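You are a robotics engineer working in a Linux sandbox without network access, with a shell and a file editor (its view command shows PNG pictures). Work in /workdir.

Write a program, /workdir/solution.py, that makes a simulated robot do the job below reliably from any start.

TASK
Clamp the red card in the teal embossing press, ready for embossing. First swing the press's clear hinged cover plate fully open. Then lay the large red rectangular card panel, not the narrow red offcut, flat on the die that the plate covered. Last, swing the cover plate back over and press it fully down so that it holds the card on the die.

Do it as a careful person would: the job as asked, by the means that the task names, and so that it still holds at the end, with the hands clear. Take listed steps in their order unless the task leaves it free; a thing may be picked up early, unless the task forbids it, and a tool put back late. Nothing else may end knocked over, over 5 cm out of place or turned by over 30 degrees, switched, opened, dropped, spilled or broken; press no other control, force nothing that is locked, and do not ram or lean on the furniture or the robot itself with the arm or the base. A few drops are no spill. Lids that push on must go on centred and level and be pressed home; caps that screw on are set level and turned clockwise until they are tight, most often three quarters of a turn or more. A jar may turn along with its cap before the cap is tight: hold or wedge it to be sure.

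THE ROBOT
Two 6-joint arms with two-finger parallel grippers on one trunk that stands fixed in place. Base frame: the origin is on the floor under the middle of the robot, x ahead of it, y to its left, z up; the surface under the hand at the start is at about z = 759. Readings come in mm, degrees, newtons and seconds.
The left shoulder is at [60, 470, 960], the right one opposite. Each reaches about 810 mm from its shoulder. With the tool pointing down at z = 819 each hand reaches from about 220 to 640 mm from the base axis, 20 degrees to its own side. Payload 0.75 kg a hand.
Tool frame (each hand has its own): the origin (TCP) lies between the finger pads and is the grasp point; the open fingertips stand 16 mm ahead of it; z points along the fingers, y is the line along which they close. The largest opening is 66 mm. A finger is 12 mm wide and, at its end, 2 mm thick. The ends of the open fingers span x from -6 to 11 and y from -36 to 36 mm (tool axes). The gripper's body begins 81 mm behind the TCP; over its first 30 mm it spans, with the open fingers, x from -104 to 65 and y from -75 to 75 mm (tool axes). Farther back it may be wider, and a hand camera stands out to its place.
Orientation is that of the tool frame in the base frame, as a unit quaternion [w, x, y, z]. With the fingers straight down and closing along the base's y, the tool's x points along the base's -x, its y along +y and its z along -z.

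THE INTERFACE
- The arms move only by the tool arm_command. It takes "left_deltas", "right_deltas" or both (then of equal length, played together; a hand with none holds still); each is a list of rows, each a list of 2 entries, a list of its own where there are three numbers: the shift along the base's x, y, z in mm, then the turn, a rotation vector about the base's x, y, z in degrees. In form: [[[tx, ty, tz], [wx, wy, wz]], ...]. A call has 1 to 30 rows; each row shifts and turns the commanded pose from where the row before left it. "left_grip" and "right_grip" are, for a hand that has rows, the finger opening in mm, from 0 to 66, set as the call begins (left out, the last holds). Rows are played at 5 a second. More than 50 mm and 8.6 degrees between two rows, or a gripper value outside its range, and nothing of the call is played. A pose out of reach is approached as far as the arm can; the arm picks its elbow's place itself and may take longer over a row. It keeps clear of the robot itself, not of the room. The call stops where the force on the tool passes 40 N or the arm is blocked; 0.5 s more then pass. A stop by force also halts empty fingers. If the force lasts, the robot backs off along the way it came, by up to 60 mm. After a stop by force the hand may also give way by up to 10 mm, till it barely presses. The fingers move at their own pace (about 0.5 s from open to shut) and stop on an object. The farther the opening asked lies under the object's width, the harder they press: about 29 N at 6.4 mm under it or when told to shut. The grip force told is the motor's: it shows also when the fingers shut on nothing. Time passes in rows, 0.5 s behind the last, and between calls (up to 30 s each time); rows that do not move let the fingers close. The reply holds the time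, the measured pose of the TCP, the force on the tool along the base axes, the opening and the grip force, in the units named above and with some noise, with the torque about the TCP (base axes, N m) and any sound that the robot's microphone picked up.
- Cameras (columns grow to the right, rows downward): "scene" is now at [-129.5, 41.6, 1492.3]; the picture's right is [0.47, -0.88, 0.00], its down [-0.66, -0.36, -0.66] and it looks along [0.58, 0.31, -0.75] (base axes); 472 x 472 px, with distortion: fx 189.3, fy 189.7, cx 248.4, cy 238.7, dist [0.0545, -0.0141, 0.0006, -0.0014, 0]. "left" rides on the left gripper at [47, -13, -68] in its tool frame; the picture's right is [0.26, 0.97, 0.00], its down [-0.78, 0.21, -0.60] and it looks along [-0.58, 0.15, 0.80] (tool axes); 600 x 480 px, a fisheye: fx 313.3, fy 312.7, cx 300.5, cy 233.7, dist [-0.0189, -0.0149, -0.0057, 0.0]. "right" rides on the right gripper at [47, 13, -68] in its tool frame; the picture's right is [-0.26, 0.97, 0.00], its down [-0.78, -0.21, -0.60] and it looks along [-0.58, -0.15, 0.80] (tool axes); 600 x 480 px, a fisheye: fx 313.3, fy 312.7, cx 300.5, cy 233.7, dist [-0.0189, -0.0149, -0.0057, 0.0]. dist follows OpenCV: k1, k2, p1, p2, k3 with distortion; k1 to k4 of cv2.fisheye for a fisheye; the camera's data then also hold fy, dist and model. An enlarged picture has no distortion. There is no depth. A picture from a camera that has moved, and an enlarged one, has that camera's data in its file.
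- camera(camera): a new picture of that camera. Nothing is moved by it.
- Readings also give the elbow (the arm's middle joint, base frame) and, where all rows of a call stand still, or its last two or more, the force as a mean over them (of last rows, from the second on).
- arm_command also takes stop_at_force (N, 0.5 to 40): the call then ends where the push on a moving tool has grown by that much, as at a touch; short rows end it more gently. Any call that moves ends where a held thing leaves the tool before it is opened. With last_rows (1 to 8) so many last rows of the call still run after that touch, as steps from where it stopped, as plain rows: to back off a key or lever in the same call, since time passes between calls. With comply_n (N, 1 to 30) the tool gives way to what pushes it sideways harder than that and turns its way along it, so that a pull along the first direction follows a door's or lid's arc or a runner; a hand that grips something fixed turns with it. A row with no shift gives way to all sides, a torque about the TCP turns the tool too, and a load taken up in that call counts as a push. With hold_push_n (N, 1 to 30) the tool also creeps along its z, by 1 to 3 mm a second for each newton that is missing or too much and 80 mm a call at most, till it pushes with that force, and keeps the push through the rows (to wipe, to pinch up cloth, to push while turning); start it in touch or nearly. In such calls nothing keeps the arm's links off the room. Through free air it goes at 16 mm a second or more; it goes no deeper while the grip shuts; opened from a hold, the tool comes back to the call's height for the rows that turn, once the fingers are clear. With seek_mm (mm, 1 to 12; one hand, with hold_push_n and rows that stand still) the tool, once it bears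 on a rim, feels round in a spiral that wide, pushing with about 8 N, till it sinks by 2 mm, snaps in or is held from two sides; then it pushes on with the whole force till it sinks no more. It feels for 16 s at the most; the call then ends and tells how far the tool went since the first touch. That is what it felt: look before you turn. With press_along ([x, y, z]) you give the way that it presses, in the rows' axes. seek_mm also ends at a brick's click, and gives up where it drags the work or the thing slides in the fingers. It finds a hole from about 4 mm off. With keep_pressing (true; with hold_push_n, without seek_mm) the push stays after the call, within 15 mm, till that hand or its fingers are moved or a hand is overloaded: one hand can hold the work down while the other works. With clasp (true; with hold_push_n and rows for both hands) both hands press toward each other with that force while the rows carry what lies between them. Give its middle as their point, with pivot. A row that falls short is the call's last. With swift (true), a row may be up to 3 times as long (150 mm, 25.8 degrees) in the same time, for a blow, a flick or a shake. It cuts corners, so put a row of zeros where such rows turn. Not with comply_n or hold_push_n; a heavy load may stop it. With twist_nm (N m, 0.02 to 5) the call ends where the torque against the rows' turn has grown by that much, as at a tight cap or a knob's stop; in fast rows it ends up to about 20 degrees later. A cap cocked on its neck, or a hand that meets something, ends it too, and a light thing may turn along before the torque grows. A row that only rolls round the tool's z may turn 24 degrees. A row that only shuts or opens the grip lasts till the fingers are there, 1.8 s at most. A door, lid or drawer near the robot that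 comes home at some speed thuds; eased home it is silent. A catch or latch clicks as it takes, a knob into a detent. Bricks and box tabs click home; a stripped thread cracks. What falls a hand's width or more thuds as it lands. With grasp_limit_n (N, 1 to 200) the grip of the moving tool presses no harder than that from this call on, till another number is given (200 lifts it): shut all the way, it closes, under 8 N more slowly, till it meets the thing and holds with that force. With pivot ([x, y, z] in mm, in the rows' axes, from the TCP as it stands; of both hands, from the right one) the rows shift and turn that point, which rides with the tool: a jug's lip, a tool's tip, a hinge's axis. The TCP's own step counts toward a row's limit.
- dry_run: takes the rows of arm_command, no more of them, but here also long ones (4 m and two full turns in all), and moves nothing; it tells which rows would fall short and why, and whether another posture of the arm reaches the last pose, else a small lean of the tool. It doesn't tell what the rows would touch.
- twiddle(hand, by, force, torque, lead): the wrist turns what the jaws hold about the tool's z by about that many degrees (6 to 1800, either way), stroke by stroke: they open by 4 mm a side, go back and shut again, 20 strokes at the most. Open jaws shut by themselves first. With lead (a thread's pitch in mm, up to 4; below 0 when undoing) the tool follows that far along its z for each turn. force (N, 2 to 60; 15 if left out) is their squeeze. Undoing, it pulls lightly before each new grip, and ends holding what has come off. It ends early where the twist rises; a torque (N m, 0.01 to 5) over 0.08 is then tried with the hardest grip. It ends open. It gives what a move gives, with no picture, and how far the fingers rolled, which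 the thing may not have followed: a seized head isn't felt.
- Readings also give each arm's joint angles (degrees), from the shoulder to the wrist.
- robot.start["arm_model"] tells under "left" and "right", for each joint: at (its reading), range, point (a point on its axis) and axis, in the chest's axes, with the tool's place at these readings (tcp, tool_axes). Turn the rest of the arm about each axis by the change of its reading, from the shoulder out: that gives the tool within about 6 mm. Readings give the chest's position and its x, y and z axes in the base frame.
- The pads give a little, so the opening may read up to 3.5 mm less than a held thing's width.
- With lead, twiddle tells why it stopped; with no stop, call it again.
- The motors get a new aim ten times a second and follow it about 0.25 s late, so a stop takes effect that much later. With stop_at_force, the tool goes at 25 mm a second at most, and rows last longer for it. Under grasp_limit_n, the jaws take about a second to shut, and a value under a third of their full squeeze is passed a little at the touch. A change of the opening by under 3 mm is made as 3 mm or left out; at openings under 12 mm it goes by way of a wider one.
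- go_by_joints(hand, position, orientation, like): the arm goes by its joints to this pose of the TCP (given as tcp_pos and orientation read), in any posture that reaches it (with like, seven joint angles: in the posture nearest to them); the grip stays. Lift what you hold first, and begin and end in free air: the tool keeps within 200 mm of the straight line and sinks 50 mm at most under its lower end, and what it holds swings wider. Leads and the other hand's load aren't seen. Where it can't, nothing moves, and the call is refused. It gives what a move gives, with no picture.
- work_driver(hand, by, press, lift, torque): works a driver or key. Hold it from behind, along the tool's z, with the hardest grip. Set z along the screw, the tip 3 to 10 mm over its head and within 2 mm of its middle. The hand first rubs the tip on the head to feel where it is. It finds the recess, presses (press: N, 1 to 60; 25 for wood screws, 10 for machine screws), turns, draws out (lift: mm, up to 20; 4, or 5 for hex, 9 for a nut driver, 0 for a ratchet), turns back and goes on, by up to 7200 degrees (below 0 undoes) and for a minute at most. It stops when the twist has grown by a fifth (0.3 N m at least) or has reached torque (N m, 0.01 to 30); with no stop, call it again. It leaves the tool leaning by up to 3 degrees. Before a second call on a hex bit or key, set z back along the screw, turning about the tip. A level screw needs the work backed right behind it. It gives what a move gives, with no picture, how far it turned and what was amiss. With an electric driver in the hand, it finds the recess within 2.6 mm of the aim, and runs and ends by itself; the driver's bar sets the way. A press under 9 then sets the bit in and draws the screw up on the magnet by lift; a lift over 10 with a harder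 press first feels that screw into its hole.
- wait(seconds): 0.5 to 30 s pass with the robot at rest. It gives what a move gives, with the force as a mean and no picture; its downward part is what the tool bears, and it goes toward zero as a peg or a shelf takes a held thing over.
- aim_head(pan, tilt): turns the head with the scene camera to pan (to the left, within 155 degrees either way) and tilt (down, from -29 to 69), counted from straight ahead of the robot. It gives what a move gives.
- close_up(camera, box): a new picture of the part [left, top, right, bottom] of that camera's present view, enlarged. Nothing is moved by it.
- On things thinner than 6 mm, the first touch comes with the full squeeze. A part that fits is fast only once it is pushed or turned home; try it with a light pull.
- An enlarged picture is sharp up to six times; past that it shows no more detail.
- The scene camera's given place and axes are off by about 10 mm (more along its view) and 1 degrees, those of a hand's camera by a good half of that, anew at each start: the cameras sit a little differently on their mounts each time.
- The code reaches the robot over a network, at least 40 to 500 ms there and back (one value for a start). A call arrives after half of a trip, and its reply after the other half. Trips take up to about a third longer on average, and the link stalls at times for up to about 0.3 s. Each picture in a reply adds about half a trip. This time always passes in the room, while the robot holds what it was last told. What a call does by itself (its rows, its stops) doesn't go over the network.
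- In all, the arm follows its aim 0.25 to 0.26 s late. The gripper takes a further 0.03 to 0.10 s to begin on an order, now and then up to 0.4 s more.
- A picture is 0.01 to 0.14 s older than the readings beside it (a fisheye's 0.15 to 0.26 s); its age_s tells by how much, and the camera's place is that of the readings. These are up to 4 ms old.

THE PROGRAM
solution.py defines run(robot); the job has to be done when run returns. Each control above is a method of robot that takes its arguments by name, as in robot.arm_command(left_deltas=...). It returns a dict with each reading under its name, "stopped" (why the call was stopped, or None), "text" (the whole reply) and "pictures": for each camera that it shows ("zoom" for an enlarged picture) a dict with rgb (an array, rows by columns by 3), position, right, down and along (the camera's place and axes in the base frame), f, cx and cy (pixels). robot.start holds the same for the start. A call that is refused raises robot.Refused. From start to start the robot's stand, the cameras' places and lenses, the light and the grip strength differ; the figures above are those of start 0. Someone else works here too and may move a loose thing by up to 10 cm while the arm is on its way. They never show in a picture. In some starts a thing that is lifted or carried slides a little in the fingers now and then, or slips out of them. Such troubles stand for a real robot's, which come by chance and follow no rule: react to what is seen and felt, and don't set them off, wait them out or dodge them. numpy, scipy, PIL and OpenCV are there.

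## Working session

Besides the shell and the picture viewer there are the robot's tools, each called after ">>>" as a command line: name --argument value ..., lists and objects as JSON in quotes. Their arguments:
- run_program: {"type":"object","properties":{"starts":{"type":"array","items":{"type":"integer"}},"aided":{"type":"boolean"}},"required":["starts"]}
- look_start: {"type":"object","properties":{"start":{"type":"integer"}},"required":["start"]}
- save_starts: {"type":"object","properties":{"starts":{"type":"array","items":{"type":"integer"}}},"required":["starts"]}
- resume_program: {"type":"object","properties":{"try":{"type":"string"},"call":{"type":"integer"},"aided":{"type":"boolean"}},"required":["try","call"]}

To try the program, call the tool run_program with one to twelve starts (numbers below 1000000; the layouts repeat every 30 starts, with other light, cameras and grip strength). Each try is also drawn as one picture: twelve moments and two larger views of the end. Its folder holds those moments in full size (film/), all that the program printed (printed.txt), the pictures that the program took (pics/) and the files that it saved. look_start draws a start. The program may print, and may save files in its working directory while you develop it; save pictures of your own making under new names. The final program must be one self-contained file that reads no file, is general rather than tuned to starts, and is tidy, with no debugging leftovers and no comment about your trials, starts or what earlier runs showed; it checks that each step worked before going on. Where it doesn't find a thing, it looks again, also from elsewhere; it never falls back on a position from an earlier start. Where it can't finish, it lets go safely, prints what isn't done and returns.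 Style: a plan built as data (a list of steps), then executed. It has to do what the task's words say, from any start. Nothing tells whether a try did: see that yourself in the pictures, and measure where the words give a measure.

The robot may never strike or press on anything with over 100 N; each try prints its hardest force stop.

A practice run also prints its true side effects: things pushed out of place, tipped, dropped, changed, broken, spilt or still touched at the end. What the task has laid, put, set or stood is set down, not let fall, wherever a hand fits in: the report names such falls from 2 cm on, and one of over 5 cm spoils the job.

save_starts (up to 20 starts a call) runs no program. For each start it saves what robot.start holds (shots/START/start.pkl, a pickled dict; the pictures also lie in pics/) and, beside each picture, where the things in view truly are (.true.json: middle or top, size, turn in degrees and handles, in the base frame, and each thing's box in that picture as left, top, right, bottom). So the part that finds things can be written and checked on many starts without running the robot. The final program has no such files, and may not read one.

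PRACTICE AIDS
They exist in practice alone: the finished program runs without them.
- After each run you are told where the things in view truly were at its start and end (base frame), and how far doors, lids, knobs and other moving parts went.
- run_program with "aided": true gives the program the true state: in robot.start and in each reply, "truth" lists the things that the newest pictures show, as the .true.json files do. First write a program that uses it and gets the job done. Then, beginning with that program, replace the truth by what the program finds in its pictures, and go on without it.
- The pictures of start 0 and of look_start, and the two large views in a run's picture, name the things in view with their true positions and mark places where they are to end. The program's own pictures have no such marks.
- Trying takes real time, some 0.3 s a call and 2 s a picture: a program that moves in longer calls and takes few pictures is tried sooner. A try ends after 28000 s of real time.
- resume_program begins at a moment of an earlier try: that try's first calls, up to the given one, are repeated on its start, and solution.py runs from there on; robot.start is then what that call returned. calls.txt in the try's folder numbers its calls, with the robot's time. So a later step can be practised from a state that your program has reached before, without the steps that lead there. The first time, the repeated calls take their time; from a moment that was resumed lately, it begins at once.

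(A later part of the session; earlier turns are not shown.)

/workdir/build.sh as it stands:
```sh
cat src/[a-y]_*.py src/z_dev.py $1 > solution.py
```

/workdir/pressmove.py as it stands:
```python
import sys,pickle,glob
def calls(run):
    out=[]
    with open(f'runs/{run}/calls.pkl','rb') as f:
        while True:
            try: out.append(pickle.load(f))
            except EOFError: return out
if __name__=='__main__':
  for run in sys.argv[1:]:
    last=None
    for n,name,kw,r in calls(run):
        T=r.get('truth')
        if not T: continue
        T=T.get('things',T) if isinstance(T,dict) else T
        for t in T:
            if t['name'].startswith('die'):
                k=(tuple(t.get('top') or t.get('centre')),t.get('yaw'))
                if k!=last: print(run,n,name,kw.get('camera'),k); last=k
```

>>> run_program --starts '[3,4,12]' --aided true

```text
start 3: the program ran to its end; ended at 252 s after 149 calls; force stops 0; side effects: none; picture: runs/029_start3/film.png
truly, at the start (base frame, mm): press cover plate middle [403.0, 71.0, 801.0], turned to -0.0 degrees (shut 0.0, open 108.0); card panel middle [400.0, 350.0, 857.0], turned -90.0 degrees; die of the embossing press top [405.0, 70.0, 799.0], turned -90.0 degrees; floating hinge of the press cover middle [405.0, 6.0, 801.0], slid to -0.3 (shut 0.0, open 1.0); press bed middle [405.0, 72.0, 794.0], slid to 0.0 (shut 0.0, open 250.0); pen pot middle [400.0, 350.0, 808.0], turned -90.0 degrees; roller bearings middle [530.0, 70.0, 823.0], slid to -0.0 (shut 0.0, open 3.0); press roller middle [530.0, 70.0, 820.0], turned to -0.0 degrees (shut 0.0, open 360.0); press crank middle [530.0, 196.0, 809.0], turned to 0.0 degrees (shut 0.0, open 1800.0); embossing press middle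 [530.0, 70.0, 815.0], turned -90.0 degrees
truly, at the end (base frame, mm): press cover plate middle [403.0, -14.0, 863.0], turned to 108.0 degrees (shut 0.0, open 108.0); card panel middle [398.0, 348.0, 857.0], turned -91.0 degrees; die of the embossing press top [405.0, 70.0, 799.0], turned -90.0 degrees; pen pot middle [400.0, 350.0, 808.0], turned -90.0 degrees; floating hinge of the press cover middle [405.0, 6.0, 801.0], slid to -0.6 (shut 0.0, open 1.0); press crank middle [530.0, 196.0, 809.0], turned to 0.1 degrees (shut 0.0, open 1800.0); press bed middle [405.0, 72.0, 794.0], slid to 0.0 (shut 0.0, open 250.0); cover of the winter card middle [648.0, 430.0, 763.0], turned to -0.0 degrees (shut 0.0, open 170.0); winter card middle [648.0, 430.0, 762.0], turned -90.0 degrees; paper sheet middle [581.0, 705.0, 761.0], its own corners [[560.0, 832.0, 759.0], [457.0, 738.0, 759.0], [602.0, 578.0, 762.0], [705.0, 672.0, 762.0]], 100% lying open; paper sheet middle [584.0, 710.0, 761.0], its own corners [[560.0, 836.0, 759.0], [459.0, 740.0, 759.0], [607.0, 583.0, 762.0], [709.0, 679.0, 762.0]], 100% lying open
truly, parts that move: press cover plate turns from 0 (shut) to 108 (open) degrees: -0 at the start, -0 to 108 on the way, 108 at the end; floating hinge of the press cover slides from 0 (shut) to 1 (open) mm: -0.3 at the start, -0.6 to 1.2 on the way, -0.6 at the end; press bed slides from 0 (shut) to 250 (open) mm: 0 at the start, 0 to 0 on the way, 0 at the end; roller bearings slides from 0 (shut) to 3 (open) mm: -0 at the start, -0 to -0 on the way, -0 at the end; press roller turns from 0 (shut) to 360 (open) degrees: -0 at the start, -0 to -0 on the way, -0 at the end; press crank turns from 0 (shut) to 1800 (open) degrees: 0 at the start, 0 to 0.1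 on the way, 0.1 at the end; cover of the winter card turns from 0 (shut) to 170 (open) degrees: -0 at the start, -0 to -0 on the way, -0 at the end
lay the card on the die: forced
lay the card on the die: forced
lay the card on the die: forced
lay the card on the die: forced
Not done: lay the card on the die; seat the card in the die's frame; swing the cover plate back; press the cover plate down

start 4: the program ran to its end; ended at 400 s after 248 calls; force stops 0; side effects: none; picture: runs/029_start4/film.png
truly, at the start (base frame, mm): press cover plate middle [403.0, -29.0, 801.0], turned to -0.0 degrees (shut 0.0, open 108.0); card panel middle [400.0, 250.0, 857.0], turned -90.0 degrees; die of the embossing press top [405.0, -30.0, 799.0], turned -90.0 degrees; floating hinge of the press cover middle [405.0, -94.0, 801.0], slid to -0.3 (shut 0.0, open 1.0); press bed middle [405.0, -28.0, 794.0], slid to 0.0 (shut 0.0, open 250.0); roller bearings middle [530.0, -30.0, 823.0], slid to -0.0 (shut 0.0, open 3.0); press roller middle [530.0, -30.0, 820.0], turned to -0.0 degrees (shut 0.0, open 360.0); pen pot middle [400.0, 250.0, 808.0], turned -90.0 degrees; embossing press middle [530.0, -30.0, 815.0], turned -90.0 degrees; press crank middle [530.0, 97.0, 809.0], turned to 0.0 degrees (shut 0.0, open 1800.0)
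truly, at the end (base frame, mm): press cover plate middle [403.0, -29.0, 802.0], turned to 0.0 degrees (shut 0.0, open 108.0); card panel middle [405.0, -30.0, 799.0], turned -90.0 degrees; die of the embossing press top [405.0, -30.0, 799.0], turned -90.0 degrees; floating hinge of the press cover middle [405.0, -94.0, 802.0], slid to 0.1 (shut 0.0, open 1.0); pen pot middle [400.0, 250.0, 808.0], turned -90.0 degrees; press bed middle [405.0, -28.0, 794.0], slid to 0.0 (shut 0.0, open 250.0); roller bearings middle [530.0, -30.0, 823.0], slid to -0.0 (shut 0.0, open 3.0); press roller middle [530.0, -30.0, 820.0], turned to 0.0 degrees (shut 0.0, open 360.0); paper sheet middle [581.0, 605.0, 761.0], its own corners [[560.0, 732.0, 759.0], [456.0, 638.0, 759.0], [602.0, 478.0, 762.0], [705.0, 572.0, 762.0]], 100% lying open; paper sheet middle [584.0, 610.0, 761.0], its own corners [[560.0, 736.0, 759.0], [459.0, 640.0, 759.0], [607.0, 483.0, 762.0], [708.0, 579.0, 762.0]], 100% lying open; embossing press middle [530.0, -30.0, 815.0], turned -90.0 degrees
truly, parts that move: press cover plate turns from 0 (shut) to 108 (open) degrees: -0 at the start, -0 to 108 on the way, 0 at the end; floating hinge of the press cover slides from 0 (shut) to 1 (open) mm: -0.3 at the start, -0.6 to 0.1 on the way, 0.1 at the end; press bed slides from 0 (shut) to 250 (open) mm: 0 at the start, 0 to 0 on the way, 0 at the end; roller bearings slides from 0 (shut) to 3 (open) mm: -0 at the start, -0 to -0 on the way, -0 at the end; press roller turns from 0 (shut) to 360 (open) degrees: -0 at the start, -0 to -0 on the way, 0 at the end; press crank turns from 0 (shut) to 1800 (open) degrees: 0 at the start, 0 to 0.2 on the way, 0.2 at the end; cover of the winter card turns from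 0 (shut) to 170 (open) degrees: -0 at the start, -0 to -0 on the way, -0 at the end
The card is clamped on the die.

start 12: the program ran to its end; ended at 343 s after 226 calls; force stops 0; side effects: none; picture: runs/029_start12/film.png
truly, at the start (base frame, mm): press cover plate middle [403.0, 71.0, 801.0], turned to -0.0 degrees (shut 0.0, open 108.0); card panel middle [400.0, 350.0, 857.0], turned -90.0 degrees; die of the embossing press top [405.0, 70.0, 799.0], turned -90.0 degrees; floating hinge of the press cover middle [405.0, 6.0, 801.0], slid to -0.3 (shut 0.0, open 1.0); press bed middle [405.0, 72.0, 794.0], slid to 0.0 (shut 0.0, open 250.0); pen pot middle [400.0, 350.0, 808.0], turned -90.0 degrees; roller bearings middle [530.0, 70.0, 823.0], slid to -0.0 (shut 0.0, open 3.0); press roller middle [530.0, 70.0, 820.0], turned to -0.0 degrees (shut 0.0, open 360.0); embossing press middle [530.0, 70.0, 815.0], turned -90.0 degrees; press crank middle [530.0, 196.0, 809.0], turned to 0.0 degrees (shut 0.0, open 1800.0); cover of the winter card middle [648.0, 430.0, 763.0], turned to -0.0 degrees (shut 0.0, open 170.0); gift tag middle [676.0, 273.0, 769.0], turned -124.0 degrees; craft mat middle [700.0, 450.0, 760.0], turned -90.0 degrees; gift tag middle [697.0, 585.0, 771.0], turned -76.0 degrees; paper sheet middle [581.0, 705.0, 761.0], its own corners [[560.0, 832.0, 759.0], [457.0, 738.0, 759.0], [602.0, 578.0, 762.0], [705.0, 672.0, 762.0]], 100% lying open
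truly, at the end (base frame, mm): press cover plate middle [403.0, 71.0, 802.0], turned to 0.0 degrees (shut 0.0, open 108.0); card panel middle [410.0, 66.0, 799.0], turned -90.0 degrees; die of the embossing press top [405.0, 70.0, 799.0], turned -90.0 degrees; pen pot middle [400.0, 350.0, 808.0], turned -90.0 degrees; floating hinge of the press cover middle [405.0, 6.0, 802.0], slid to 0.1 (shut 0.0, open 1.0); press crank middle [530.0, 196.0, 809.0], turned to 0.2 degrees (shut 0.0, open 1800.0); cover of the winter card middle [648.0, 430.0, 763.0], turned to -0.0 degrees (shut 0.0, open 170.0); winter card middle [648.0, 430.0, 762.0], turned -90.0 degrees; press bed middle [405.0, 72.0, 794.0], slid to 0.0 (shut 0.0, open 250.0); paper sheet middle [581.0, 705.0, 761.0], its own corners [[560.0, 832.0, 759.0], [457.0, 738.0, 759.0], [602.0, 578.0, 762.0], [705.0, 672.0, 762.0]], 100% lying open; paper sheet middle [584.0, 710.0, 761.0], its own corners [[560.0, 836.0, 759.0], [459.0, 740.0, 759.0], [607.0, 583.0, 762.0], [709.0, 679.0, 762.0]], 100% lying open
truly, parts that move: press cover plate turns from 0 (shut) to 108 (open) degrees: -0 at the start, -0 to 108 on the way, 0 at the end; floating hinge of the press cover slides from 0 (shut) to 1 (open) mm: -0.3 at the start, -0.6 to 1.2 on the way, 0.1 at the end; press bed slides from 0 (shut) to 250 (open) mm: 0 at the start, 0 to 0 on the way, 0 at the end; roller bearings slides from 0 (shut) to 3 (open) mm: -0 at the start, -0 to -0 on the way, -0 at the end; press roller turns from 0 (shut) to 360 (open) degrees: -0 at the start, -0 to -0 on the way, 0 at the end; press crank turns from 0 (shut) to 1800 (open) degrees: 0 at the start, 0 to 0.2 on the way, 0.2 at the end; cover of the winter card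 turns from 0 (shut) to 170 (open) degrees: -0 at the start, -0 to -0 on the way, -0 at the end
The card is clamped on the die.
```

```bash
cd /workdir && python3 summ.py 029 | grep -v forced; sh build.sh e0.py; cat e0.py
```

```text
029_start3 GOTLSLSLSLSX > > F O23T16L18 (0.72, 'fit10', 'press') 
      Not done: lay the card on the die; seat the card in the die's frame; swing the cover plate back; press the cover plate down
029_start4 GOTLNCOCP ([5.5,-4.2],-0.4) > -0.6 -1.9 4.4 > ([-0.3,0.2],0.0) F O19T17L18N22C23 (0.84, 'fit25', 'press') (0.8, 'fit48', 'press') (0.82, 'fit64', 'press') ['#159 thud']
029_start12 GOTLCOCP ([4.7,-3.8,-0.1],-0.1) > > ([4.7,-3.9,-0.1],-0.1) F O25T17L17C24 (0.83, 'fit44', 'press') (0.83, 'fit57', 'card_') ['#139 thud', '#211 thud']
_run = run
def run(robot): _run(Spy(robot))
```

>>> run_program --starts '[30,31,32,33,34,35,36,37,38,39,40,41]'

```text
start 30: the program ran to its end; ended at 264 s after 172 calls; force stops 0; side effects: none; picture: runs/030_start30/film.png
truly, at the start (base frame, mm): press cover plate middle [403.0, 71.0, 801.0], turned to -0.0 degrees (shut 0.0, open 108.0); card panel middle [400.0, 350.0, 857.0], turned -90.0 degrees; die of the embossing press top [405.0, 70.0, 799.0], turned -90.0 degrees; floating hinge of the press cover middle [405.0, 6.0, 801.0], slid to -0.3 (shut 0.0, open 1.0); press bed middle [405.0, 72.0, 794.0], slid to 0.0 (shut 0.0, open 250.0); pen pot middle [400.0, 350.0, 808.0], turned -90.0 degrees; roller bearings middle [530.0, 70.0, 823.0], slid to -0.0 (shut 0.0, open 3.0); press roller middle [530.0, 70.0, 820.0], turned to -0.0 degrees (shut 0.0, open 360.0); press crank middle [530.0, 196.0, 809.0], turned to 0.0 degrees (shut 0.0, open 1800.0); embossing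 press middle [530.0, 70.0, 815.0], turned -90.0 degrees; gift tag middle [676.0, 273.0, 769.0], turned -124.0 degrees; cover of the winter card middle [648.0, 430.0, 763.0], turned to -0.0 degrees (shut 0.0, open 170.0)
truly, at the end (base frame, mm): press cover plate middle [403.0, 71.0, 802.0], turned to 0.0 degrees (shut 0.0, open 108.0); card panel middle [405.0, 69.0, 799.0], turned -89.0 degrees; die of the embossing press top [405.0, 70.0, 799.0], turned -90.0 degrees; pen pot middle [400.0, 350.0, 808.0], turned -90.0 degrees; floating hinge of the press cover middle [405.0, 6.0, 802.0], slid to 0.1 (shut 0.0, open 1.0); press crank middle [530.0, 196.0, 809.0], turned to 0.2 degrees (shut 0.0, open 1800.0); press bed middle [405.0, 72.0, 794.0], slid to 0.0 (shut 0.0, open 250.0); cover of the winter card middle [648.0, 430.0, 763.0], turned to -0.0 degrees (shut 0.0, open 170.0); paper sheet middle [581.0, 705.0, 761.0], its own corners [[560.0, 832.0, 759.0], [457.0, 738.0, 759.0], [602.0, 578.0, 762.0], [705.0, 672.0, 762.0]], 100% lying open; paper sheet middle [584.0, 710.0, 761.0], its own corners [[560.0, 836.0, 759.0], [459.0, 740.0, 759.0], [607.0, 583.0, 762.0], [709.0, 679.0, 762.0]], 100% lying open
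truly, parts that move: press cover plate turns from 0 (shut) to 108 (open) degrees: -0 at the start, -0 to 108 on the way, 0 at the end; floating hinge of the press cover slides from 0 (shut) to 1 (open) mm: -0.3 at the start, -0.6 to 1.2 on the way, 0.1 at the end; press bed slides from 0 (shut) to 250 (open) mm: 0 at the start, 0 to 0 on the way, 0 at the end; roller bearings slides from 0 (shut) to 3 (open) mm: -0 at the start, -0 to -0 on the way, -0 at the end; press roller turns from 0 (shut) to 360 (open) degrees: -0 at the start, -0 to -0 on the way, -0 at the end; press crank turns from 0 (shut) to 1800 (open) degrees: 0 at the start, 0 to 0.2 on the way, 0.2 at the end; cover of the winter card turns from 0 (shut) to 170 (open) degrees: -0 at the start, -0 to -0 on the way, -0 at the end
The card is clamped on the die.

start 31: the program ran to its end; ended at 231 s after 165 calls; force stops 0; side effects: none; picture: runs/030_start31/film.png
truly, at the start (base frame, mm): press cover plate middle [403.0, -29.0, 801.0], turned to -0.0 degrees (shut 0.0, open 108.0); card panel middle [400.0, 250.0, 857.0], turned -90.0 degrees; die of the embossing press top [405.0, -30.0, 799.0], turned -90.0 degrees; pen pot middle [400.0, 250.0, 808.0], turned -90.0 degrees; floating hinge of the press cover middle [405.0, -94.0, 801.0], slid to -0.3 (shut 0.0, open 1.0); press bed middle [405.0, -28.0, 794.0], slid to 0.0 (shut 0.0, open 250.0); press crank middle [530.0, 97.0, 809.0], turned to 0.0 degrees (shut 0.0, open 1800.0); roller bearings middle [530.0, -30.0, 823.0], slid to -0.0 (shut 0.0, open 3.0); press roller middle [530.0, -30.0, 820.0], turned to -0.0 degrees (shut 0.0, open 360.0); embossing press middle [530.0, -30.0, 815.0], turned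 -90.0 degrees; gift tag middle [676.0, 174.0, 769.0], turned -124.0 degrees; cover of the winter card middle [648.0, 330.0, 763.0], turned to -0.0 degrees (shut 0.0, open 170.0)
truly, at the end (base frame, mm): press cover plate middle [403.0, -29.0, 802.0], turned to 0.0 degrees (shut 0.0, open 108.0); card panel middle [405.0, -29.0, 799.0], turned -90.0 degrees; die of the embossing press top [405.0, -30.0, 799.0], turned -90.0 degrees; floating hinge of the press cover middle [405.0, -94.0, 802.0], slid to 0.1 (shut 0.0, open 1.0); pen pot middle [400.0, 250.0, 808.0], turned -90.0 degrees; press bed middle [405.0, -28.0, 794.0], slid to 0.0 (shut 0.0, open 250.0); paper sheet middle [581.0, 605.0, 761.0], its own corners [[560.0, 732.0, 759.0], [456.0, 638.0, 759.0], [602.0, 478.0, 762.0], [705.0, 572.0, 762.0]], 100% lying open; roller bearings middle [530.0, -30.0, 823.0], slid to -0.0 (shut 0.0, open 3.0); paper sheet middle [584.0, 610.0, 761.0], its own corners [[560.0, 736.0, 759.0], [459.0, 640.0, 759.0], [607.0, 483.0, 762.0], [708.0, 579.0, 762.0]], 100% lying open; press roller middle [530.0, -30.0, 820.0], turned to -0.0 degrees (shut 0.0, open 360.0); embossing press middle [530.0, -30.0, 815.0], turned -90.0 degrees; cover of the winter card middle [648.0, 330.0, 763.0], turned to -0.0 degrees (shut 0.0, open 170.0); winter card middle [648.0, 330.0, 762.0], turned -90.0 degrees
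truly, parts that move: press cover plate turns from 0 (shut) to 108 (open) degrees: -0 at the start, -0 to 108 on the way, 0 at the end; floating hinge of the press cover slides from 0 (shut) to 1 (open) mm: -0.3 at the start, -0.6 to 1.2 on the way, 0.1 at the end; press bed slides from 0 (shut) to 250 (open) mm: 0 at the start, 0 to 0 on the way, 0 at the end; press crank turns from 0 (shut) to 1800 (open) degrees: 0 at the start, 0 to 0.2 on the way, 0.2 at the end; roller bearings slides from 0 (shut) to 3 (open) mm: -0 at the start, -0 to -0 on the way, -0 at the end; press roller turns from 0 (shut) to 360 (open) degrees: -0 at the start, -0 to -0 on the way, -0 at the end; cover of the winter card turns from 0 (shut) to 170 (open) degrees: -0 at the start, -0 to -0 on the way, -0 at the end
The card is clamped on the die.

start 32: the program ran to its end; ended at 253 s after 169 calls; force stops 0; side effects: none; picture: runs/030_start32/film.png
truly, at the start (base frame, mm): press cover plate middle [403.0, 21.0, 801.0], turned to -0.0 degrees (shut 0.0, open 108.0); card panel middle [400.0, 300.0, 857.0], turned -90.0 degrees; die of the embossing press top [405.0, 20.0, 799.0], turned -90.0 degrees; floating hinge of the press cover middle [405.0, -44.0, 801.0], slid to -0.3 (shut 0.0, open 1.0); pen pot middle [400.0, 300.0, 808.0], turned -90.0 degrees; press bed middle [405.0, 22.0, 794.0], slid to 0.0 (shut 0.0, open 250.0); press crank middle [530.0, 146.0, 809.0], turned to 0.0 degrees (shut 0.0, open 1800.0); roller bearings middle [530.0, 20.0, 823.0], slid to -0.0 (shut 0.0, open 3.0); press roller middle [530.0, 20.0, 820.0], turned to -0.0 degrees (shut 0.0, open 360.0); embossing press middle [530.0, 20.0, 815.0], turned -90.0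 degrees; gift tag middle [676.0, 223.0, 769.0], turned -124.0 degrees; cover of the winter card middle [648.0, 380.0, 763.0], turned to -0.0 degrees (shut 0.0, open 170.0)
truly, at the end (base frame, mm): press cover plate middle [403.0, 21.0, 802.0], turned to 0.0 degrees (shut 0.0, open 108.0); card panel middle [406.0, 19.0, 799.0], turned -91.0 degrees; die of the embossing press top [405.0, 20.0, 799.0], turned -90.0 degrees; pen pot middle [400.0, 300.0, 808.0], turned -90.0 degrees; floating hinge of the press cover middle [405.0, -44.0, 802.0], slid to 0.1 (shut 0.0, open 1.0); press bed middle [405.0, 22.0, 794.0], slid to 0.0 (shut 0.0, open 250.0); paper sheet middle [581.0, 655.0, 761.0], its own corners [[560.0, 782.0, 759.0], [457.0, 688.0, 759.0], [602.0, 528.0, 762.0], [705.0, 622.0, 762.0]], 100% lying open; paper sheet middle [584.0, 660.0, 761.0], its own corners [[560.0, 786.0, 759.0], [459.0, 690.0, 759.0], [607.0, 533.0, 762.0], [709.0, 629.0, 762.0]], 100% lying open; roller bearings middle [530.0, 20.0, 823.0], slid to -0.0 (shut 0.0, open 3.0); press roller middle [530.0, 20.0, 820.0], turned to 0.0 degrees (shut 0.0, open 360.0); cover of the winter card middle [648.0, 380.0, 763.0], turned to -0.0 degrees (shut 0.0, open 170.0); winter card middle [648.0, 380.0, 762.0], turned -90.0 degrees; embossing press middle [530.0, 20.0, 815.0], turned -90.0 degrees
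truly, parts that move: press cover plate turns from 0 (shut) to 108 (open) degrees: -0 at the start, -0 to 108 on the way, 0 at the end; floating hinge of the press cover slides from 0 (shut) to 1 (open) mm: -0.3 at the start, -0.6 to 0.1 on the way, 0.1 at the end; press bed slides from 0 (shut) to 250 (open) mm: 0 at the start, 0 to 0 on the way, 0 at the end; press crank turns from 0 (shut) to 1800 (open) degrees: 0 at the start, 0 to 0.1 on the way, 0.1 at the end; roller bearings slides from 0 (shut) to 3 (open) mm: -0 at the start, -0 to -0 on the way, -0 at the end; press roller turns from 0 (shut) to 360 (open) degrees: -0 at the start, -0 to -0 on the way, 0 at the end; cover of the winter card turns from 0 (shut) to 170 (open) degrees: -0 at the start, -0 to -0 on the way, -0 at the end
The card is clamped on the die.

start 33: the program ran to its end; ended at 240 s after 164 calls; force stops 0; side effects: none; picture: runs/030_start33/film.png
truly, at the start (base frame, mm): press cover plate middle [403.0, 71.0, 801.0], turned to -0.0 degrees (shut 0.0, open 108.0); card panel middle [400.0, 350.0, 857.0], turned -90.0 degrees; die of the embossing press top [405.0, 70.0, 799.0], turned -90.0 degrees; floating hinge of the press cover middle [405.0, 6.0, 801.0], slid to -0.3 (shut 0.0, open 1.0); press bed middle [405.0, 72.0, 794.0], slid to 0.0 (shut 0.0, open 250.0); roller bearings middle [530.0, 70.0, 823.0], slid to -0.0 (shut 0.0, open 3.0); press roller middle [530.0, 70.0, 820.0], turned to -0.0 degrees (shut 0.0, open 360.0); embossing press middle [530.0, 70.0, 815.0], turned -90.0 degrees; press crank middle [530.0, 196.0, 809.0], turned to 0.0 degrees (shut 0.0, open 1800.0); pen pot middle [400.0, 350.0, 808.0], turned -90.0 degrees
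truly, at the end (base frame, mm): press cover plate middle [403.0, 71.0, 802.0], turned to 0.0 degrees (shut 0.0, open 108.0); card panel middle [405.0, 69.0, 799.0], turned -89.0 degrees; die of the embossing press top [405.0, 70.0, 799.0], turned -90.0 degrees; pen pot middle [400.0, 350.0, 808.0], turned -90.0 degrees; floating hinge of the press cover middle [405.0, 6.0, 802.0], slid to 0.1 (shut 0.0, open 1.0); press crank middle [530.0, 196.0, 809.0], turned to 0.1 degrees (shut 0.0, open 1800.0); press bed middle [405.0, 72.0, 794.0], slid to 0.0 (shut 0.0, open 250.0); cover of the winter card middle [648.0, 430.0, 763.0], turned to -0.0 degrees (shut 0.0, open 170.0); winter card middle [648.0, 430.0, 762.0], turned -90.0 degrees; paper sheet middle [581.0, 705.0, 761.0], its own corners [[560.0, 832.0, 759.0], [457.0, 738.0, 759.0], [602.0, 578.0, 762.0], [705.0, 672.0, 762.0]], 100% lying open; paper sheet middle [584.0, 710.0, 761.0], its own corners [[560.0, 836.0, 759.0], [459.0, 740.0, 759.0], [607.0, 583.0, 762.0], [709.0, 679.0, 762.0]], 100% lying open
truly, parts that move: press cover plate turns from 0 (shut) to 108 (open) degrees: -0 at the start, -0 to 108 on the way, 0 at the end; floating hinge of the press cover slides from 0 (shut) to 1 (open) mm: -0.3 at the start, -0.6 to 1.2 on the way, 0.1 at the end; press bed slides from 0 (shut) to 250 (open) mm: 0 at the start, 0 to 0 on the way, 0 at the end; roller bearings slides from 0 (shut) to 3 (open) mm: -0 at the start, -0 to -0 on the way, -0 at the end; press roller turns from 0 (shut) to 360 (open) degrees: -0 at the start, -0 to -0 on the way, -0 at the end; press crank turns from 0 (shut) to 1800 (open) degrees: 0 at the start, 0 to 0.1 on the way, 0.1 at the end; cover of the winter card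 turns from 0 (shut) to 170 (open) degrees: -0 at the start, -0 to -0 on the way, -0 at the end
The card is clamped on the die.

start 34: the program ran to its end; ended at 262 s after 168 calls; force stops 0; side effects: none; picture: runs/030_start34/film.png
truly, at the start (base frame, mm): press cover plate middle [403.0, -29.0, 801.0], turned to -0.0 degrees (shut 0.0, open 108.0); card panel middle [400.0, 250.0, 857.0], turned -90.0 degrees; die of the embossing press top [405.0, -30.0, 799.0], turned -90.0 degrees; pen pot middle [400.0, 250.0, 808.0], turned -90.0 degrees; floating hinge of the press cover middle [405.0, -94.0, 801.0], slid to -0.3 (shut 0.0, open 1.0); press bed middle [405.0, -28.0, 794.0], slid to 0.0 (shut 0.0, open 250.0); press crank middle [530.0, 97.0, 809.0], turned to 0.0 degrees (shut 0.0, open 1800.0); roller bearings middle [530.0, -30.0, 823.0], slid to -0.0 (shut 0.0, open 3.0); press roller middle [530.0, -30.0, 820.0], turned to -0.0 degrees (shut 0.0, open 360.0); embossing press middle [530.0, -30.0, 815.0], turned -90.0 degrees; gift tag middle [676.0, 174.0, 769.0], turned -124.0 degrees; cover of the winter card middle [648.0, 330.0, 763.0], turned to -0.0 degrees (shut 0.0, open 170.0); craft mat middle [700.0, 350.0, 760.0], turned -90.0 degrees
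truly, at the end (base frame, mm): press cover plate middle [403.0, -29.0, 802.0], turned to 0.0 degrees (shut 0.0, open 108.0); card panel middle [405.0, -29.0, 799.0], turned -90.0 degrees; die of the embossing press top [405.0, -30.0, 799.0], turned -90.0 degrees; floating hinge of the press cover middle [405.0, -94.0, 802.0], slid to 0.1 (shut 0.0, open 1.0); pen pot middle [400.0, 250.0, 808.0], turned -90.0 degrees; press bed middle [405.0, -28.0, 794.0], slid to 0.0 (shut 0.0, open 250.0); roller bearings middle [530.0, -30.0, 823.0], slid to -0.0 (shut 0.0, open 3.0); paper sheet middle [581.0, 605.0, 761.0], its own corners [[560.0, 732.0, 759.0], [456.0, 638.0, 759.0], [602.0, 478.0, 762.0], [705.0, 572.0, 762.0]], 100% lying open; press roller middle [530.0, -30.0, 820.0], turned to 0.0 degrees (shut 0.0, open 360.0); paper sheet middle [584.0, 610.0, 761.0], its own corners [[560.0, 736.0, 759.0], [459.0, 640.0, 759.0], [607.0, 483.0, 762.0], [708.0, 579.0, 762.0]], 100% lying open; embossing press middle [530.0, -30.0, 815.0], turned -90.0 degrees; cover of the winter card middle [648.0, 330.0, 763.0], turned to -0.0 degrees (shut 0.0, open 170.0); winter card middle [648.0, 330.0, 762.0], turned -90.0 degrees; gift tag middle [696.0, 485.0, 771.0], turned -76.0 degrees
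truly, parts that move: press cover plate turns from 0 (shut) to 108 (open) degrees: -0 at the start, -0 to 108 on the way, 0 at the end; floating hinge of the press cover slides from 0 (shut) to 1 (open) mm: -0.3 at the start, -0.6 to 0.1 on the way, 0.1 at the end; press bed slides from 0 (shut) to 250 (open) mm: 0 at the start, 0 to 0 on the way, 0 at the end; press crank turns from 0 (shut) to 1800 (open) degrees: 0 at the start, 0 to 0.1 on the way, 0.1 at the end; roller bearings slides from 0 (shut) to 3 (open) mm: -0 at the start, -0 to -0 on the way, -0 at the end; press roller turns from 0 (shut) to 360 (open) degrees: -0 at the start, -0 to -0 on the way, 0 at the end; cover of the winter card turns from 0 (shut) to 170 (open) degrees: -0 at the start, -0 to -0 on the way, -0 at the end
The card is clamped on the die.

start 35: the program ran to its end; ended at 297 s after 164 calls; force stops 0; side effects: none; picture: runs/030_start35/film.png
truly, at the start (base frame, mm): press cover plate middle [403.0, 21.0, 801.0], turned to -0.0 degrees (shut 0.0, open 108.0); card panel middle [400.0, 300.0, 857.0], turned -90.0 degrees; die of the embossing press top [405.0, 20.0, 799.0], turned -90.0 degrees; floating hinge of the press cover middle [405.0, -44.0, 801.0], slid to -0.3 (shut 0.0, open 1.0); pen pot middle [400.0, 300.0, 808.0], turned -90.0 degrees; press bed middle [405.0, 22.0, 794.0], slid to 0.0 (shut 0.0, open 250.0); roller bearings middle [530.0, 20.0, 823.0], slid to -0.0 (shut 0.0, open 3.0); press roller middle [530.0, 20.0, 820.0], turned to -0.0 degrees (shut 0.0, open 360.0); press crank middle [530.0, 147.0, 809.0], turned to 0.0 degrees (shut 0.0, open 1800.0); embossing press middle [530.0, 20.0, 815.0], turned -90.0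 degrees; gift tag middle [676.0, 224.0, 769.0], turned -124.0 degrees; cover of the winter card middle [648.0, 380.0, 763.0], turned to -0.0 degrees (shut 0.0, open 170.0)
truly, at the end (base frame, mm): press cover plate middle [403.0, 21.0, 802.0], turned to 0.0 degrees (shut 0.0, open 108.0); card panel middle [405.0, 20.0, 799.0], turned -90.0 degrees; die of the embossing press top [405.0, 20.0, 799.0], turned -90.0 degrees; pen pot middle [400.0, 300.0, 808.0], turned -90.0 degrees; floating hinge of the press cover middle [405.0, -44.0, 802.0], slid to 0.1 (shut 0.0, open 1.0); press bed middle [405.0, 22.0, 794.0], slid to 0.0 (shut 0.0, open 250.0); paper sheet middle [581.0, 655.0, 761.0], its own corners [[560.0, 782.0, 759.0], [456.0, 688.0, 759.0], [602.0, 528.0, 762.0], [705.0, 622.0, 762.0]], 100% lying open; paper sheet middle [584.0, 660.0, 761.0], its own corners [[560.0, 786.0, 759.0], [459.0, 690.0, 759.0], [607.0, 533.0, 762.0], [708.0, 629.0, 762.0]], 100% lying open; roller bearings middle [530.0, 20.0, 823.0], slid to -0.0 (shut 0.0, open 3.0); press roller middle [530.0, 20.0, 820.0], turned to -0.0 degrees (shut 0.0, open 360.0); cover of the winter card middle [648.0, 380.0, 763.0], turned to -0.0 degrees (shut 0.0, open 170.0); winter card middle [648.0, 380.0, 762.0], turned -90.0 degrees; embossing press middle [530.0, 20.0, 815.0], turned -90.0 degrees
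truly, parts that move: press cover plate turns from 0 (shut) to 108 (open) degrees: -0 at the start, -0 to 108 on the way, 0 at the end; floating hinge of the press cover slides from 0 (shut) to 1 (open) mm: -0.3 at the start, -0.6 to 1.2 on the way, 0.1 at the end; press bed slides from 0 (shut) to 250 (open) mm: 0 at the start, 0 to 0 on the way, 0 at the end; roller bearings slides from 0 (shut) to 3 (open) mm: -0 at the start, -0 to -0 on the way, -0 at the end; press roller turns from 0 (shut) to 360 (open) degrees: -0 at the start, -0 to -0 on the way, -0 at the end; press crank turns from 0 (shut) to 1800 (open) degrees: 0 at the start, 0 to 0.3 on the way, 0.3 at the end; cover of the winter card turns from 0 (shut) to 170 (open) degrees: -0 at the start, -0 to -0 on the way, -0 at the end
The card is clamped on the die.

start 36: the program ran to its end; ended at 236 s after 167 calls; force stops 0; side effects: none; picture: runs/030_start36/film.png
truly, at the start (base frame, mm): press cover plate middle [403.0, 71.0, 801.0], turned to -0.0 degrees (shut 0.0, open 108.0); card panel middle [400.0, 350.0, 857.0], turned -90.0 degrees; die of the embossing press top [405.0, 70.0, 799.0], turned -90.0 degrees; floating hinge of the press cover middle [405.0, 6.0, 801.0], slid to -0.3 (shut 0.0, open 1.0); press bed middle [405.0, 72.0, 794.0], slid to 0.0 (shut 0.0, open 250.0); roller bearings middle [530.0, 70.0, 823.0], slid to -0.0 (shut 0.0, open 3.0); press roller middle [530.0, 70.0, 820.0], turned to -0.0 degrees (shut 0.0, open 360.0); embossing press middle [530.0, 70.0, 815.0], turned -90.0 degrees; pen pot middle [400.0, 350.0, 808.0], turned -90.0 degrees; press crank middle [530.0, 196.0, 809.0], turned to 0.0 degrees (shut 0.0, open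 1800.0)
truly, at the end (base frame, mm): press cover plate middle [403.0, 71.0, 802.0], turned to 0.0 degrees (shut 0.0, open 108.0); card panel middle [404.0, 71.0, 799.0], turned -89.0 degrees; die of the embossing press top [405.0, 70.0, 799.0], turned -90.0 degrees; pen pot middle [400.0, 350.0, 808.0], turned -90.0 degrees; floating hinge of the press cover middle [405.0, 6.0, 802.0], slid to 0.1 (shut 0.0, open 1.0); press crank middle [530.0, 196.0, 809.0], turned to 0.1 degrees (shut 0.0, open 1800.0); press bed middle [405.0, 72.0, 794.0], slid to 0.0 (shut 0.0, open 250.0); cover of the winter card middle [648.0, 430.0, 763.0], turned to -0.0 degrees (shut 0.0, open 170.0); paper sheet middle [581.0, 705.0, 761.0], its own corners [[560.0, 832.0, 759.0], [457.0, 738.0, 759.0], [602.0, 578.0, 762.0], [705.0, 672.0, 762.0]], 100% lying open; paper sheet middle [584.0, 710.0, 761.0], its own corners [[560.0, 836.0, 759.0], [459.0, 740.0, 759.0], [607.0, 583.0, 762.0], [709.0, 679.0, 762.0]], 100% lying open
truly, parts that move: press cover plate turns from 0 (shut) to 108 (open) degrees: -0 at the start, -0 to 108 on the way, 0 at the end; floating hinge of the press cover slides from 0 (shut) to 1 (open) mm: -0.3 at the start, -0.6 to 1.2 on the way, 0.1 at the end; press bed slides from 0 (shut) to 250 (open) mm: 0 at the start, 0 to 0 on the way, 0 at the end; roller bearings slides from 0 (shut) to 3 (open) mm: -0 at the start, -0 to -0 on the way, -0 at the end; press roller turns from 0 (shut) to 360 (open) degrees: -0 at the start, -0 to -0 on the way, -0 at the end; press crank turns from 0 (shut) to 1800 (open) degrees: 0 at the start, 0 to 0.1 on the way, 0.1 at the end; cover of the winter card turns from 0 (shut) to 170 (open) degrees: -0 at the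 start, -0 to -0 on the way, -0 at the end
The card is clamped on the die.

start 37: the program ran to its end; ended at 266 s after 168 calls; force stops 0; side effects: none; picture: runs/030_start37/film.png
truly, at the start (base frame, mm): press cover plate middle [403.0, -29.0, 801.0], turned to -0.0 degrees (shut 0.0, open 108.0); card panel middle [400.0, 250.0, 857.0], turned -90.0 degrees; die of the embossing press top [405.0, -30.0, 799.0], turned -90.0 degrees; floating hinge of the press cover middle [405.0, -94.0, 801.0], slid to -0.3 (shut 0.0, open 1.0); press bed middle [405.0, -28.0, 794.0], slid to 0.0 (shut 0.0, open 250.0); roller bearings middle [530.0, -30.0, 823.0], slid to -0.0 (shut 0.0, open 3.0); press roller middle [530.0, -30.0, 820.0], turned to -0.0 degrees (shut 0.0, open 360.0); embossing press middle [530.0, -30.0, 815.0], turned -90.0 degrees; pen pot middle [400.0, 250.0, 808.0], turned -90.0 degrees; press crank middle [530.0, 97.0, 809.0], turned to 0.0 degrees (shut 0.0, open 1800.0)
truly, at the end (base frame, mm): press cover plate middle [403.0, -29.0, 802.0], turned to 0.0 degrees (shut 0.0, open 108.0); card panel middle [404.0, -30.0, 799.0], turned -90.0 degrees; die of the embossing press top [405.0, -30.0, 799.0], turned -90.0 degrees; floating hinge of the press cover middle [405.0, -94.0, 802.0], slid to 0.1 (shut 0.0, open 1.0); pen pot middle [400.0, 250.0, 808.0], turned -90.0 degrees; press bed middle [405.0, -28.0, 794.0], slid to 0.0 (shut 0.0, open 250.0); paper sheet middle [581.0, 605.0, 761.0], its own corners [[560.0, 732.0, 759.0], [456.0, 638.0, 759.0], [602.0, 478.0, 762.0], [705.0, 572.0, 762.0]], 100% lying open; paper sheet middle [584.0, 610.0, 761.0], its own corners [[560.0, 736.0, 759.0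], [459.0, 640.0, 759.0], [607.0, 483.0, 762.0], [708.0, 579.0, 762.0]], 100% lying open; roller bearings middle [530.0, -30.0, 823.0], slid to -0.0 (shut 0.0, open 3.0); press roller middle [530.0, -30.0, 820.0], turned to 0.0 degrees (shut 0.0, open 360.0); embossing press middle [530.0, -30.0, 815.0], turned -90.0 degrees; cover of the winter card middle [648.0, 330.0, 763.0], turned to -0.0 degrees (shut 0.0, open 170.0); winter card middle [648.0, 330.0, 762.0], turned -90.0 degrees; gift tag middle [696.0, 485.0, 771.0], turned -76.0 degrees
truly, parts that move: press cover plate turns from 0 (shut) to 108 (open) degrees: -0 at the start, -0 to 108 on the way, 0 at the end; floating hinge of the press cover slides from 0 (shut) to 1 (open) mm: -0.3 at the start, -0.6 to 0.1 on the way, 0.1 at the end; press bed slides from 0 (shut) to 250 (open) mm: 0 at the start, 0 to 0 on the way, 0 at the end; roller bearings slides from 0 (shut) to 3 (open) mm: -0 at the start, -0 to -0 on the way, -0 at the end; press roller turns from 0 (shut) to 360 (open) degrees: -0 at the start, -0 to -0 on the way, 0 at the end; press crank turns from 0 (shut) to 1800 (open) degrees: 0 at the start, 0 to 0.1 on the way, 0.1 at the end; cover of the winter card turns from 0 (shut) to 170 (open) degrees: -0 at the start, -0 to -0 on the way, -0 at the end
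The card is clamped on the die.

start 38: the program ran to its end; ended at 241 s after 165 calls; force stops 0; side effects: none; picture: runs/030_start38/film.png
truly, at the start (base frame, mm): press cover plate middle [403.0, 21.0, 801.0], turned to -0.0 degrees (shut 0.0, open 108.0); card panel middle [400.0, 300.0, 857.0], turned -90.0 degrees; die of the embossing press top [405.0, 20.0, 799.0], turned -90.0 degrees; press bed middle [405.0, 22.0, 794.0], slid to 0.0 (shut 0.0, open 250.0); pen pot middle [400.0, 300.0, 808.0], turned -90.0 degrees; roller bearings middle [530.0, 20.0, 823.0], slid to -0.0 (shut 0.0, open 3.0); press roller middle [530.0, 20.0, 820.0], turned to -0.0 degrees (shut 0.0, open 360.0); embossing press middle [530.0, 20.0, 815.0], turned -90.0 degrees; press crank middle [530.0, 147.0, 809.0], turned to 0.0 degrees (shut 0.0, open 1800.0)
truly, at the end (base frame, mm): press cover plate middle [403.0, 21.0, 802.0], turned to 0.0 degrees (shut 0.0, open 108.0); card panel middle [405.0, 19.0, 799.0], turned -90.0 degrees; die of the embossing press top [405.0, 20.0, 799.0], turned -90.0 degrees; pen pot middle [400.0, 300.0, 808.0], turned -90.0 degrees; floating hinge of the press cover middle [405.0, -44.0, 802.0], slid to 0.1 (shut 0.0, open 1.0); press bed middle [405.0, 22.0, 794.0], slid to 0.0 (shut 0.0, open 250.0); paper sheet middle [581.0, 655.0, 761.0], its own corners [[560.0, 782.0, 759.0], [456.0, 688.0, 759.0], [602.0, 528.0, 762.0], [705.0, 622.0, 762.0]], 100% lying open; paper sheet middle [584.0, 660.0, 761.0], its own corners [[560.0, 786.0, 759.0], [459.0, 690.0, 759.0], [607.0, 533.0, 762.0], [708.0, 629.0, 762.0]], 100% lying open; cover of the winter card middle [648.0, 380.0, 763.0], turned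 to -0.0 degrees (shut 0.0, open 170.0); winter card middle [648.0, 380.0, 762.0], turned -90.0 degrees; roller bearings middle [530.0, 20.0, 823.0], slid to -0.0 (shut 0.0, open 3.0); press roller middle [530.0, 20.0, 820.0], turned to 0.0 degrees (shut 0.0, open 360.0); press crank middle [530.0, 147.0, 809.0], turned to 0.2 degrees (shut 0.0, open 1800.0)
truly, parts that move: press cover plate turns from 0 (shut) to 108 (open) degrees: -0 at the start, -0 to 108 on the way, 0 at the end; press bed slides from 0 (shut) to 250 (open) mm: 0 at the start, 0 to 0 on the way, 0 at the end; roller bearings slides from 0 (shut) to 3 (open) mm: -0 at the start, -0 to -0 on the way, -0 at the end; press roller turns from 0 (shut) to 360 (open) degrees: -0 at the start, -0 to -0 on the way, 0 at the end; press crank turns from 0 (shut) to 1800 (open) degrees: 0 at the start, 0 to 0.2 on the way, 0.2 at the end; floating hinge of the press cover slides from 0 (shut) to 1 (open) mm: -0.3 at the start, -0.6 to 1.2 on the way, 0.1 at the end; cover of the winter card turns from 0 (shut) to 170 (open) degrees: -0 at the start, -0 to -0 on the way, -0 at the end
The card is clamped on the die.

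start 39: the program ran to its end; ended at 258 s after 167 calls; force stops 0; side effects: none; picture: runs/030_start39/film.png
truly, at the start (base frame, mm): press cover plate middle [403.0, 71.0, 801.0], turned to -0.0 degrees (shut 0.0, open 108.0); card panel middle [400.0, 350.0, 857.0], turned -90.0 degrees; die of the embossing press top [405.0, 70.0, 799.0], turned -90.0 degrees; pen pot middle [400.0, 350.0, 808.0], turned -90.0 degrees; floating hinge of the press cover middle [405.0, 6.0, 801.0], slid to -0.3 (shut 0.0, open 1.0); press bed middle [405.0, 72.0, 794.0], slid to 0.0 (shut 0.0, open 250.0); press crank middle [530.0, 197.0, 809.0], turned to 0.0 degrees (shut 0.0, open 1800.0); roller bearings middle [530.0, 70.0, 823.0], slid to -0.0 (shut 0.0, open 3.0); press roller middle [530.0, 70.0, 820.0], turned to -0.0 degrees (shut 0.0, open 360.0); embossing press middle [530.0, 70.0, 815.0], turned -90.0 degrees; cover of the winter card middle [648.0, 430.0, 763.0], turned to -0.0 degrees (shut 0.0, open 170.0); gift tag middle [676.0, 274.0, 769.0], turned -124.0 degrees; craft mat middle [700.0, 450.0, 760.0], turned -90.0 degrees; gift tag middle [757.0, 301.0, 770.0], turned -131.0 degrees; gift tag middle [784.0, 367.0, 775.0], turned -126.0 degrees; gift tag middle [696.0, 585.0, 771.0], turned -76.0 degrees
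truly, at the end (base frame, mm): press cover plate middle [403.0, 71.0, 802.0], turned to 0.0 degrees (shut 0.0, open 108.0); card panel middle [405.0, 70.0, 799.0], turned -90.0 degrees; die of the embossing press top [405.0, 70.0, 799.0], turned -90.0 degrees; pen pot middle [400.0, 350.0, 808.0], turned -90.0 degrees; floating hinge of the press cover middle [405.0, 6.0, 802.0], slid to 0.1 (shut 0.0, open 1.0); press crank middle [530.0, 197.0, 809.0], turned to 0.2 degrees (shut 0.0, open 1800.0); cover of the winter card middle [648.0, 430.0, 763.0], turned to -0.0 degrees (shut 0.0, open 170.0); press bed middle [405.0, 72.0, 794.0], slid to 0.0 (shut 0.0, open 250.0); paper sheet middle [581.0, 705.0, 761.0], its own corners [[560.0, 832.0, 759.0], [456.0, 738.0, 759.0], [602.0, 578.0, 762.0], [705.0, 672.0, 762.0]], 100% lying open
truly, parts that move: press cover plate turns from 0 (shut) to 108 (open) degrees: -0 at the start, -0 to 108 on the way, 0 at the end; floating hinge of the press cover slides from 0 (shut) to 1 (open) mm: -0.3 at the start, -0.6 to 1.2 on the way, 0.1 at the end; press bed slides from 0 (shut) to 250 (open) mm: 0 at the start, 0 to 0 on the way, 0 at the end; press crank turns from 0 (shut) to 1800 (open) degrees: 0 at the start, 0 to 0.2 on the way, 0.2 at the end; roller bearings slides from 0 (shut) to 3 (open) mm: -0 at the start, -0 to -0 on the way, -0 at the end; press roller turns from 0 (shut) to 360 (open) degrees: -0 at the start, -0 to -0 on the way, -0 at the end; cover of the winter card turns from 0 (shut) to 170 (open) degrees: -0 at the start, -0 to -0 on the way, -0 at the end
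The card is clamped on the die.

start 40: the program ran to its end; ended at 303 s after 175 calls; force stops 0; side effects: none; picture: runs/030_start40/film.png
truly, at the start (base frame, mm): press cover plate middle [403.0, -29.0, 801.0], turned to -0.0 degrees (shut 0.0, open 108.0); card panel middle [400.0, 250.0, 857.0], turned -90.0 degrees; die of the embossing press top [405.0, -30.0, 799.0], turned -90.0 degrees; floating hinge of the press cover middle [405.0, -94.0, 801.0], slid to -0.3 (shut 0.0, open 1.0); press bed middle [405.0, -28.0, 794.0], slid to 0.0 (shut 0.0, open 250.0); pen pot middle [400.0, 250.0, 808.0], turned -90.0 degrees; roller bearings middle [530.0, -30.0, 823.0], slid to -0.0 (shut 0.0, open 3.0); press roller middle [530.0, -30.0, 820.0], turned to -0.0 degrees (shut 0.0, open 360.0); press crank middle [530.0, 96.0, 809.0], turned to 0.0 degrees (shut 0.0, open 1800.0); embossing press middle [530.0, -30.0, 815.0], turned -90.0 degrees
truly, at the end (base frame, mm): press cover plate middle [403.0, -29.0, 802.0], turned to 0.0 degrees (shut 0.0, open 108.0); card panel middle [405.0, -29.0, 799.0], turned -90.0 degrees; die of the embossing press top [405.0, -30.0, 799.0], turned -90.0 degrees; pen pot middle [400.0, 250.0, 808.0], turned -90.0 degrees; floating hinge of the press cover middle [405.0, -94.0, 802.0], slid to 0.1 (shut 0.0, open 1.0); press bed middle [405.0, -28.0, 794.0], slid to 0.0 (shut 0.0, open 250.0); paper sheet middle [581.0, 605.0, 761.0], its own corners [[560.0, 732.0, 759.0], [457.0, 638.0, 759.0], [602.0, 478.0, 762.0], [705.0, 572.0, 762.0]], 100% lying open; paper sheet middle [584.0, 610.0, 761.0], its own corners [[560.0, 736.0, 759.0], [459.0, 640.0, 759.0], [607.0, 483.0, 762.0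], [709.0, 579.0, 762.0]], 100% lying open; roller bearings middle [530.0, -30.0, 823.0], slid to -0.0 (shut 0.0, open 3.0); press roller middle [530.0, -30.0, 820.0], turned to 0.0 degrees (shut 0.0, open 360.0); embossing press middle [530.0, -30.0, 815.0], turned -90.0 degrees; cover of the winter card middle [648.0, 330.0, 763.0], turned to -0.0 degrees (shut 0.0, open 170.0); winter card middle [648.0, 330.0, 762.0], turned -90.0 degrees
truly, parts that move: press cover plate turns from 0 (shut) to 108 (open) degrees: -0 at the start, -0 to 108 on the way, 0 at the end; floating hinge of the press cover slides from 0 (shut) to 1 (open) mm: -0.3 at the start, -0.6 to 0.1 on the way, 0.1 at the end; press bed slides from 0 (shut) to 250 (open) mm: 0 at the start, 0 to 0 on the way, 0 at the end; roller bearings slides from 0 (shut) to 3 (open) mm: -0 at the start, -0 to -0 on the way, -0 at the end; press roller turns from 0 (shut) to 360 (open) degrees: -0 at the start, -0 to -0 on the way, 0 at the end; press crank turns from 0 (shut) to 1800 (open) degrees: 0 at the start, 0 to 0.1 on the way, 0.1 at the end; cover of the winter card turns from 0 (shut) to 170 (open) degrees: -0 at the start, -0 to -0 on the way, -0 at the end
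The card is clamped on the die.

start 41: the program ran to its end; ended at 229 s after 164 calls; force stops 0; side effects: none; picture: runs/030_start41/film.png
truly, at the start (base frame, mm): press cover plate middle [403.0, 21.0, 801.0], turned to -0.0 degrees (shut 0.0, open 108.0); card panel middle [400.0, 300.0, 857.0], turned -90.0 degrees; die of the embossing press top [405.0, 20.0, 799.0], turned -90.0 degrees; floating hinge of the press cover middle [405.0, -44.0, 801.0], slid to -0.3 (shut 0.0, open 1.0); press bed middle [405.0, 22.0, 794.0], slid to 0.0 (shut 0.0, open 250.0); roller bearings middle [530.0, 20.0, 823.0], slid to -0.0 (shut 0.0, open 3.0); press roller middle [530.0, 20.0, 820.0], turned to -0.0 degrees (shut 0.0, open 360.0); pen pot middle [400.0, 300.0, 808.0], turned -90.0 degrees; embossing press middle [530.0, 20.0, 815.0], turned -90.0 degrees; press crank middle [530.0, 146.0, 809.0], turned to 0.0 degrees (shut 0.0, open 1800.0); gift tag middle [676.0, 223.0, 769.0], turned -124.0 degrees
truly, at the end (base frame, mm): press cover plate middle [403.0, 21.0, 802.0], turned to 0.0 degrees (shut 0.0, open 108.0); card panel middle [406.0, 20.0, 799.0], turned -90.0 degrees; die of the embossing press top [405.0, 20.0, 799.0], turned -90.0 degrees; pen pot middle [400.0, 300.0, 808.0], turned -90.0 degrees; floating hinge of the press cover middle [405.0, -44.0, 802.0], slid to 0.1 (shut 0.0, open 1.0); press bed middle [405.0, 22.0, 794.0], slid to 0.0 (shut 0.0, open 250.0); paper sheet middle [581.0, 655.0, 761.0], its own corners [[560.0, 782.0, 759.0], [457.0, 688.0, 759.0], [602.0, 528.0, 762.0], [705.0, 622.0, 762.0]], 100% lying open; paper sheet middle [584.0, 660.0, 761.0], its own corners [[560.0, 786.0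, 759.0], [459.0, 690.0, 759.0], [607.0, 533.0, 762.0], [709.0, 629.0, 762.0]], 100% lying open; roller bearings middle [530.0, 20.0, 823.0], slid to -0.0 (shut 0.0, open 3.0); cover of the winter card middle [648.0, 380.0, 763.0], turned to -0.0 degrees (shut 0.0, open 170.0); winter card middle [648.0, 380.0, 762.0], turned -90.0 degrees; press roller middle [530.0, 20.0, 820.0], turned to 0.0 degrees (shut 0.0, open 360.0); press crank middle [530.0, 146.0, 809.0], turned to 0.2 degrees (shut 0.0, open 1800.0); embossing press middle [530.0, 20.0, 815.0], turned -90.0 degrees
truly, parts that move: press cover plate turns from 0 (shut) to 108 (open) degrees: -0 at the start, -0 to 108 on the way, 0 at the end; floating hinge of the press cover slides from 0 (shut) to 1 (open) mm: -0.3 at the start, -0.6 to 1.2 on the way, 0.1 at the end; press bed slides from 0 (shut) to 250 (open) mm: 0 at the start, 0 to 0 on the way, 0 at the end; roller bearings slides from 0 (shut) to 3 (open) mm: -0 at the start, -0 to -0 on the way, -0 at the end; press roller turns from 0 (shut) to 360 (open) degrees: -0 at the start, -0 to -0 on the way, 0 at the end; press crank turns from 0 (shut) to 1800 (open) degrees: 0 at the start, 0 to 0.2 on the way, 0.2 at the end; cover of the winter card turns from 0 (shut) to 170 (open) degrees: -0 at the start, -0 to -0 on the way, -0 at the end
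The card is clamped on the die.
```

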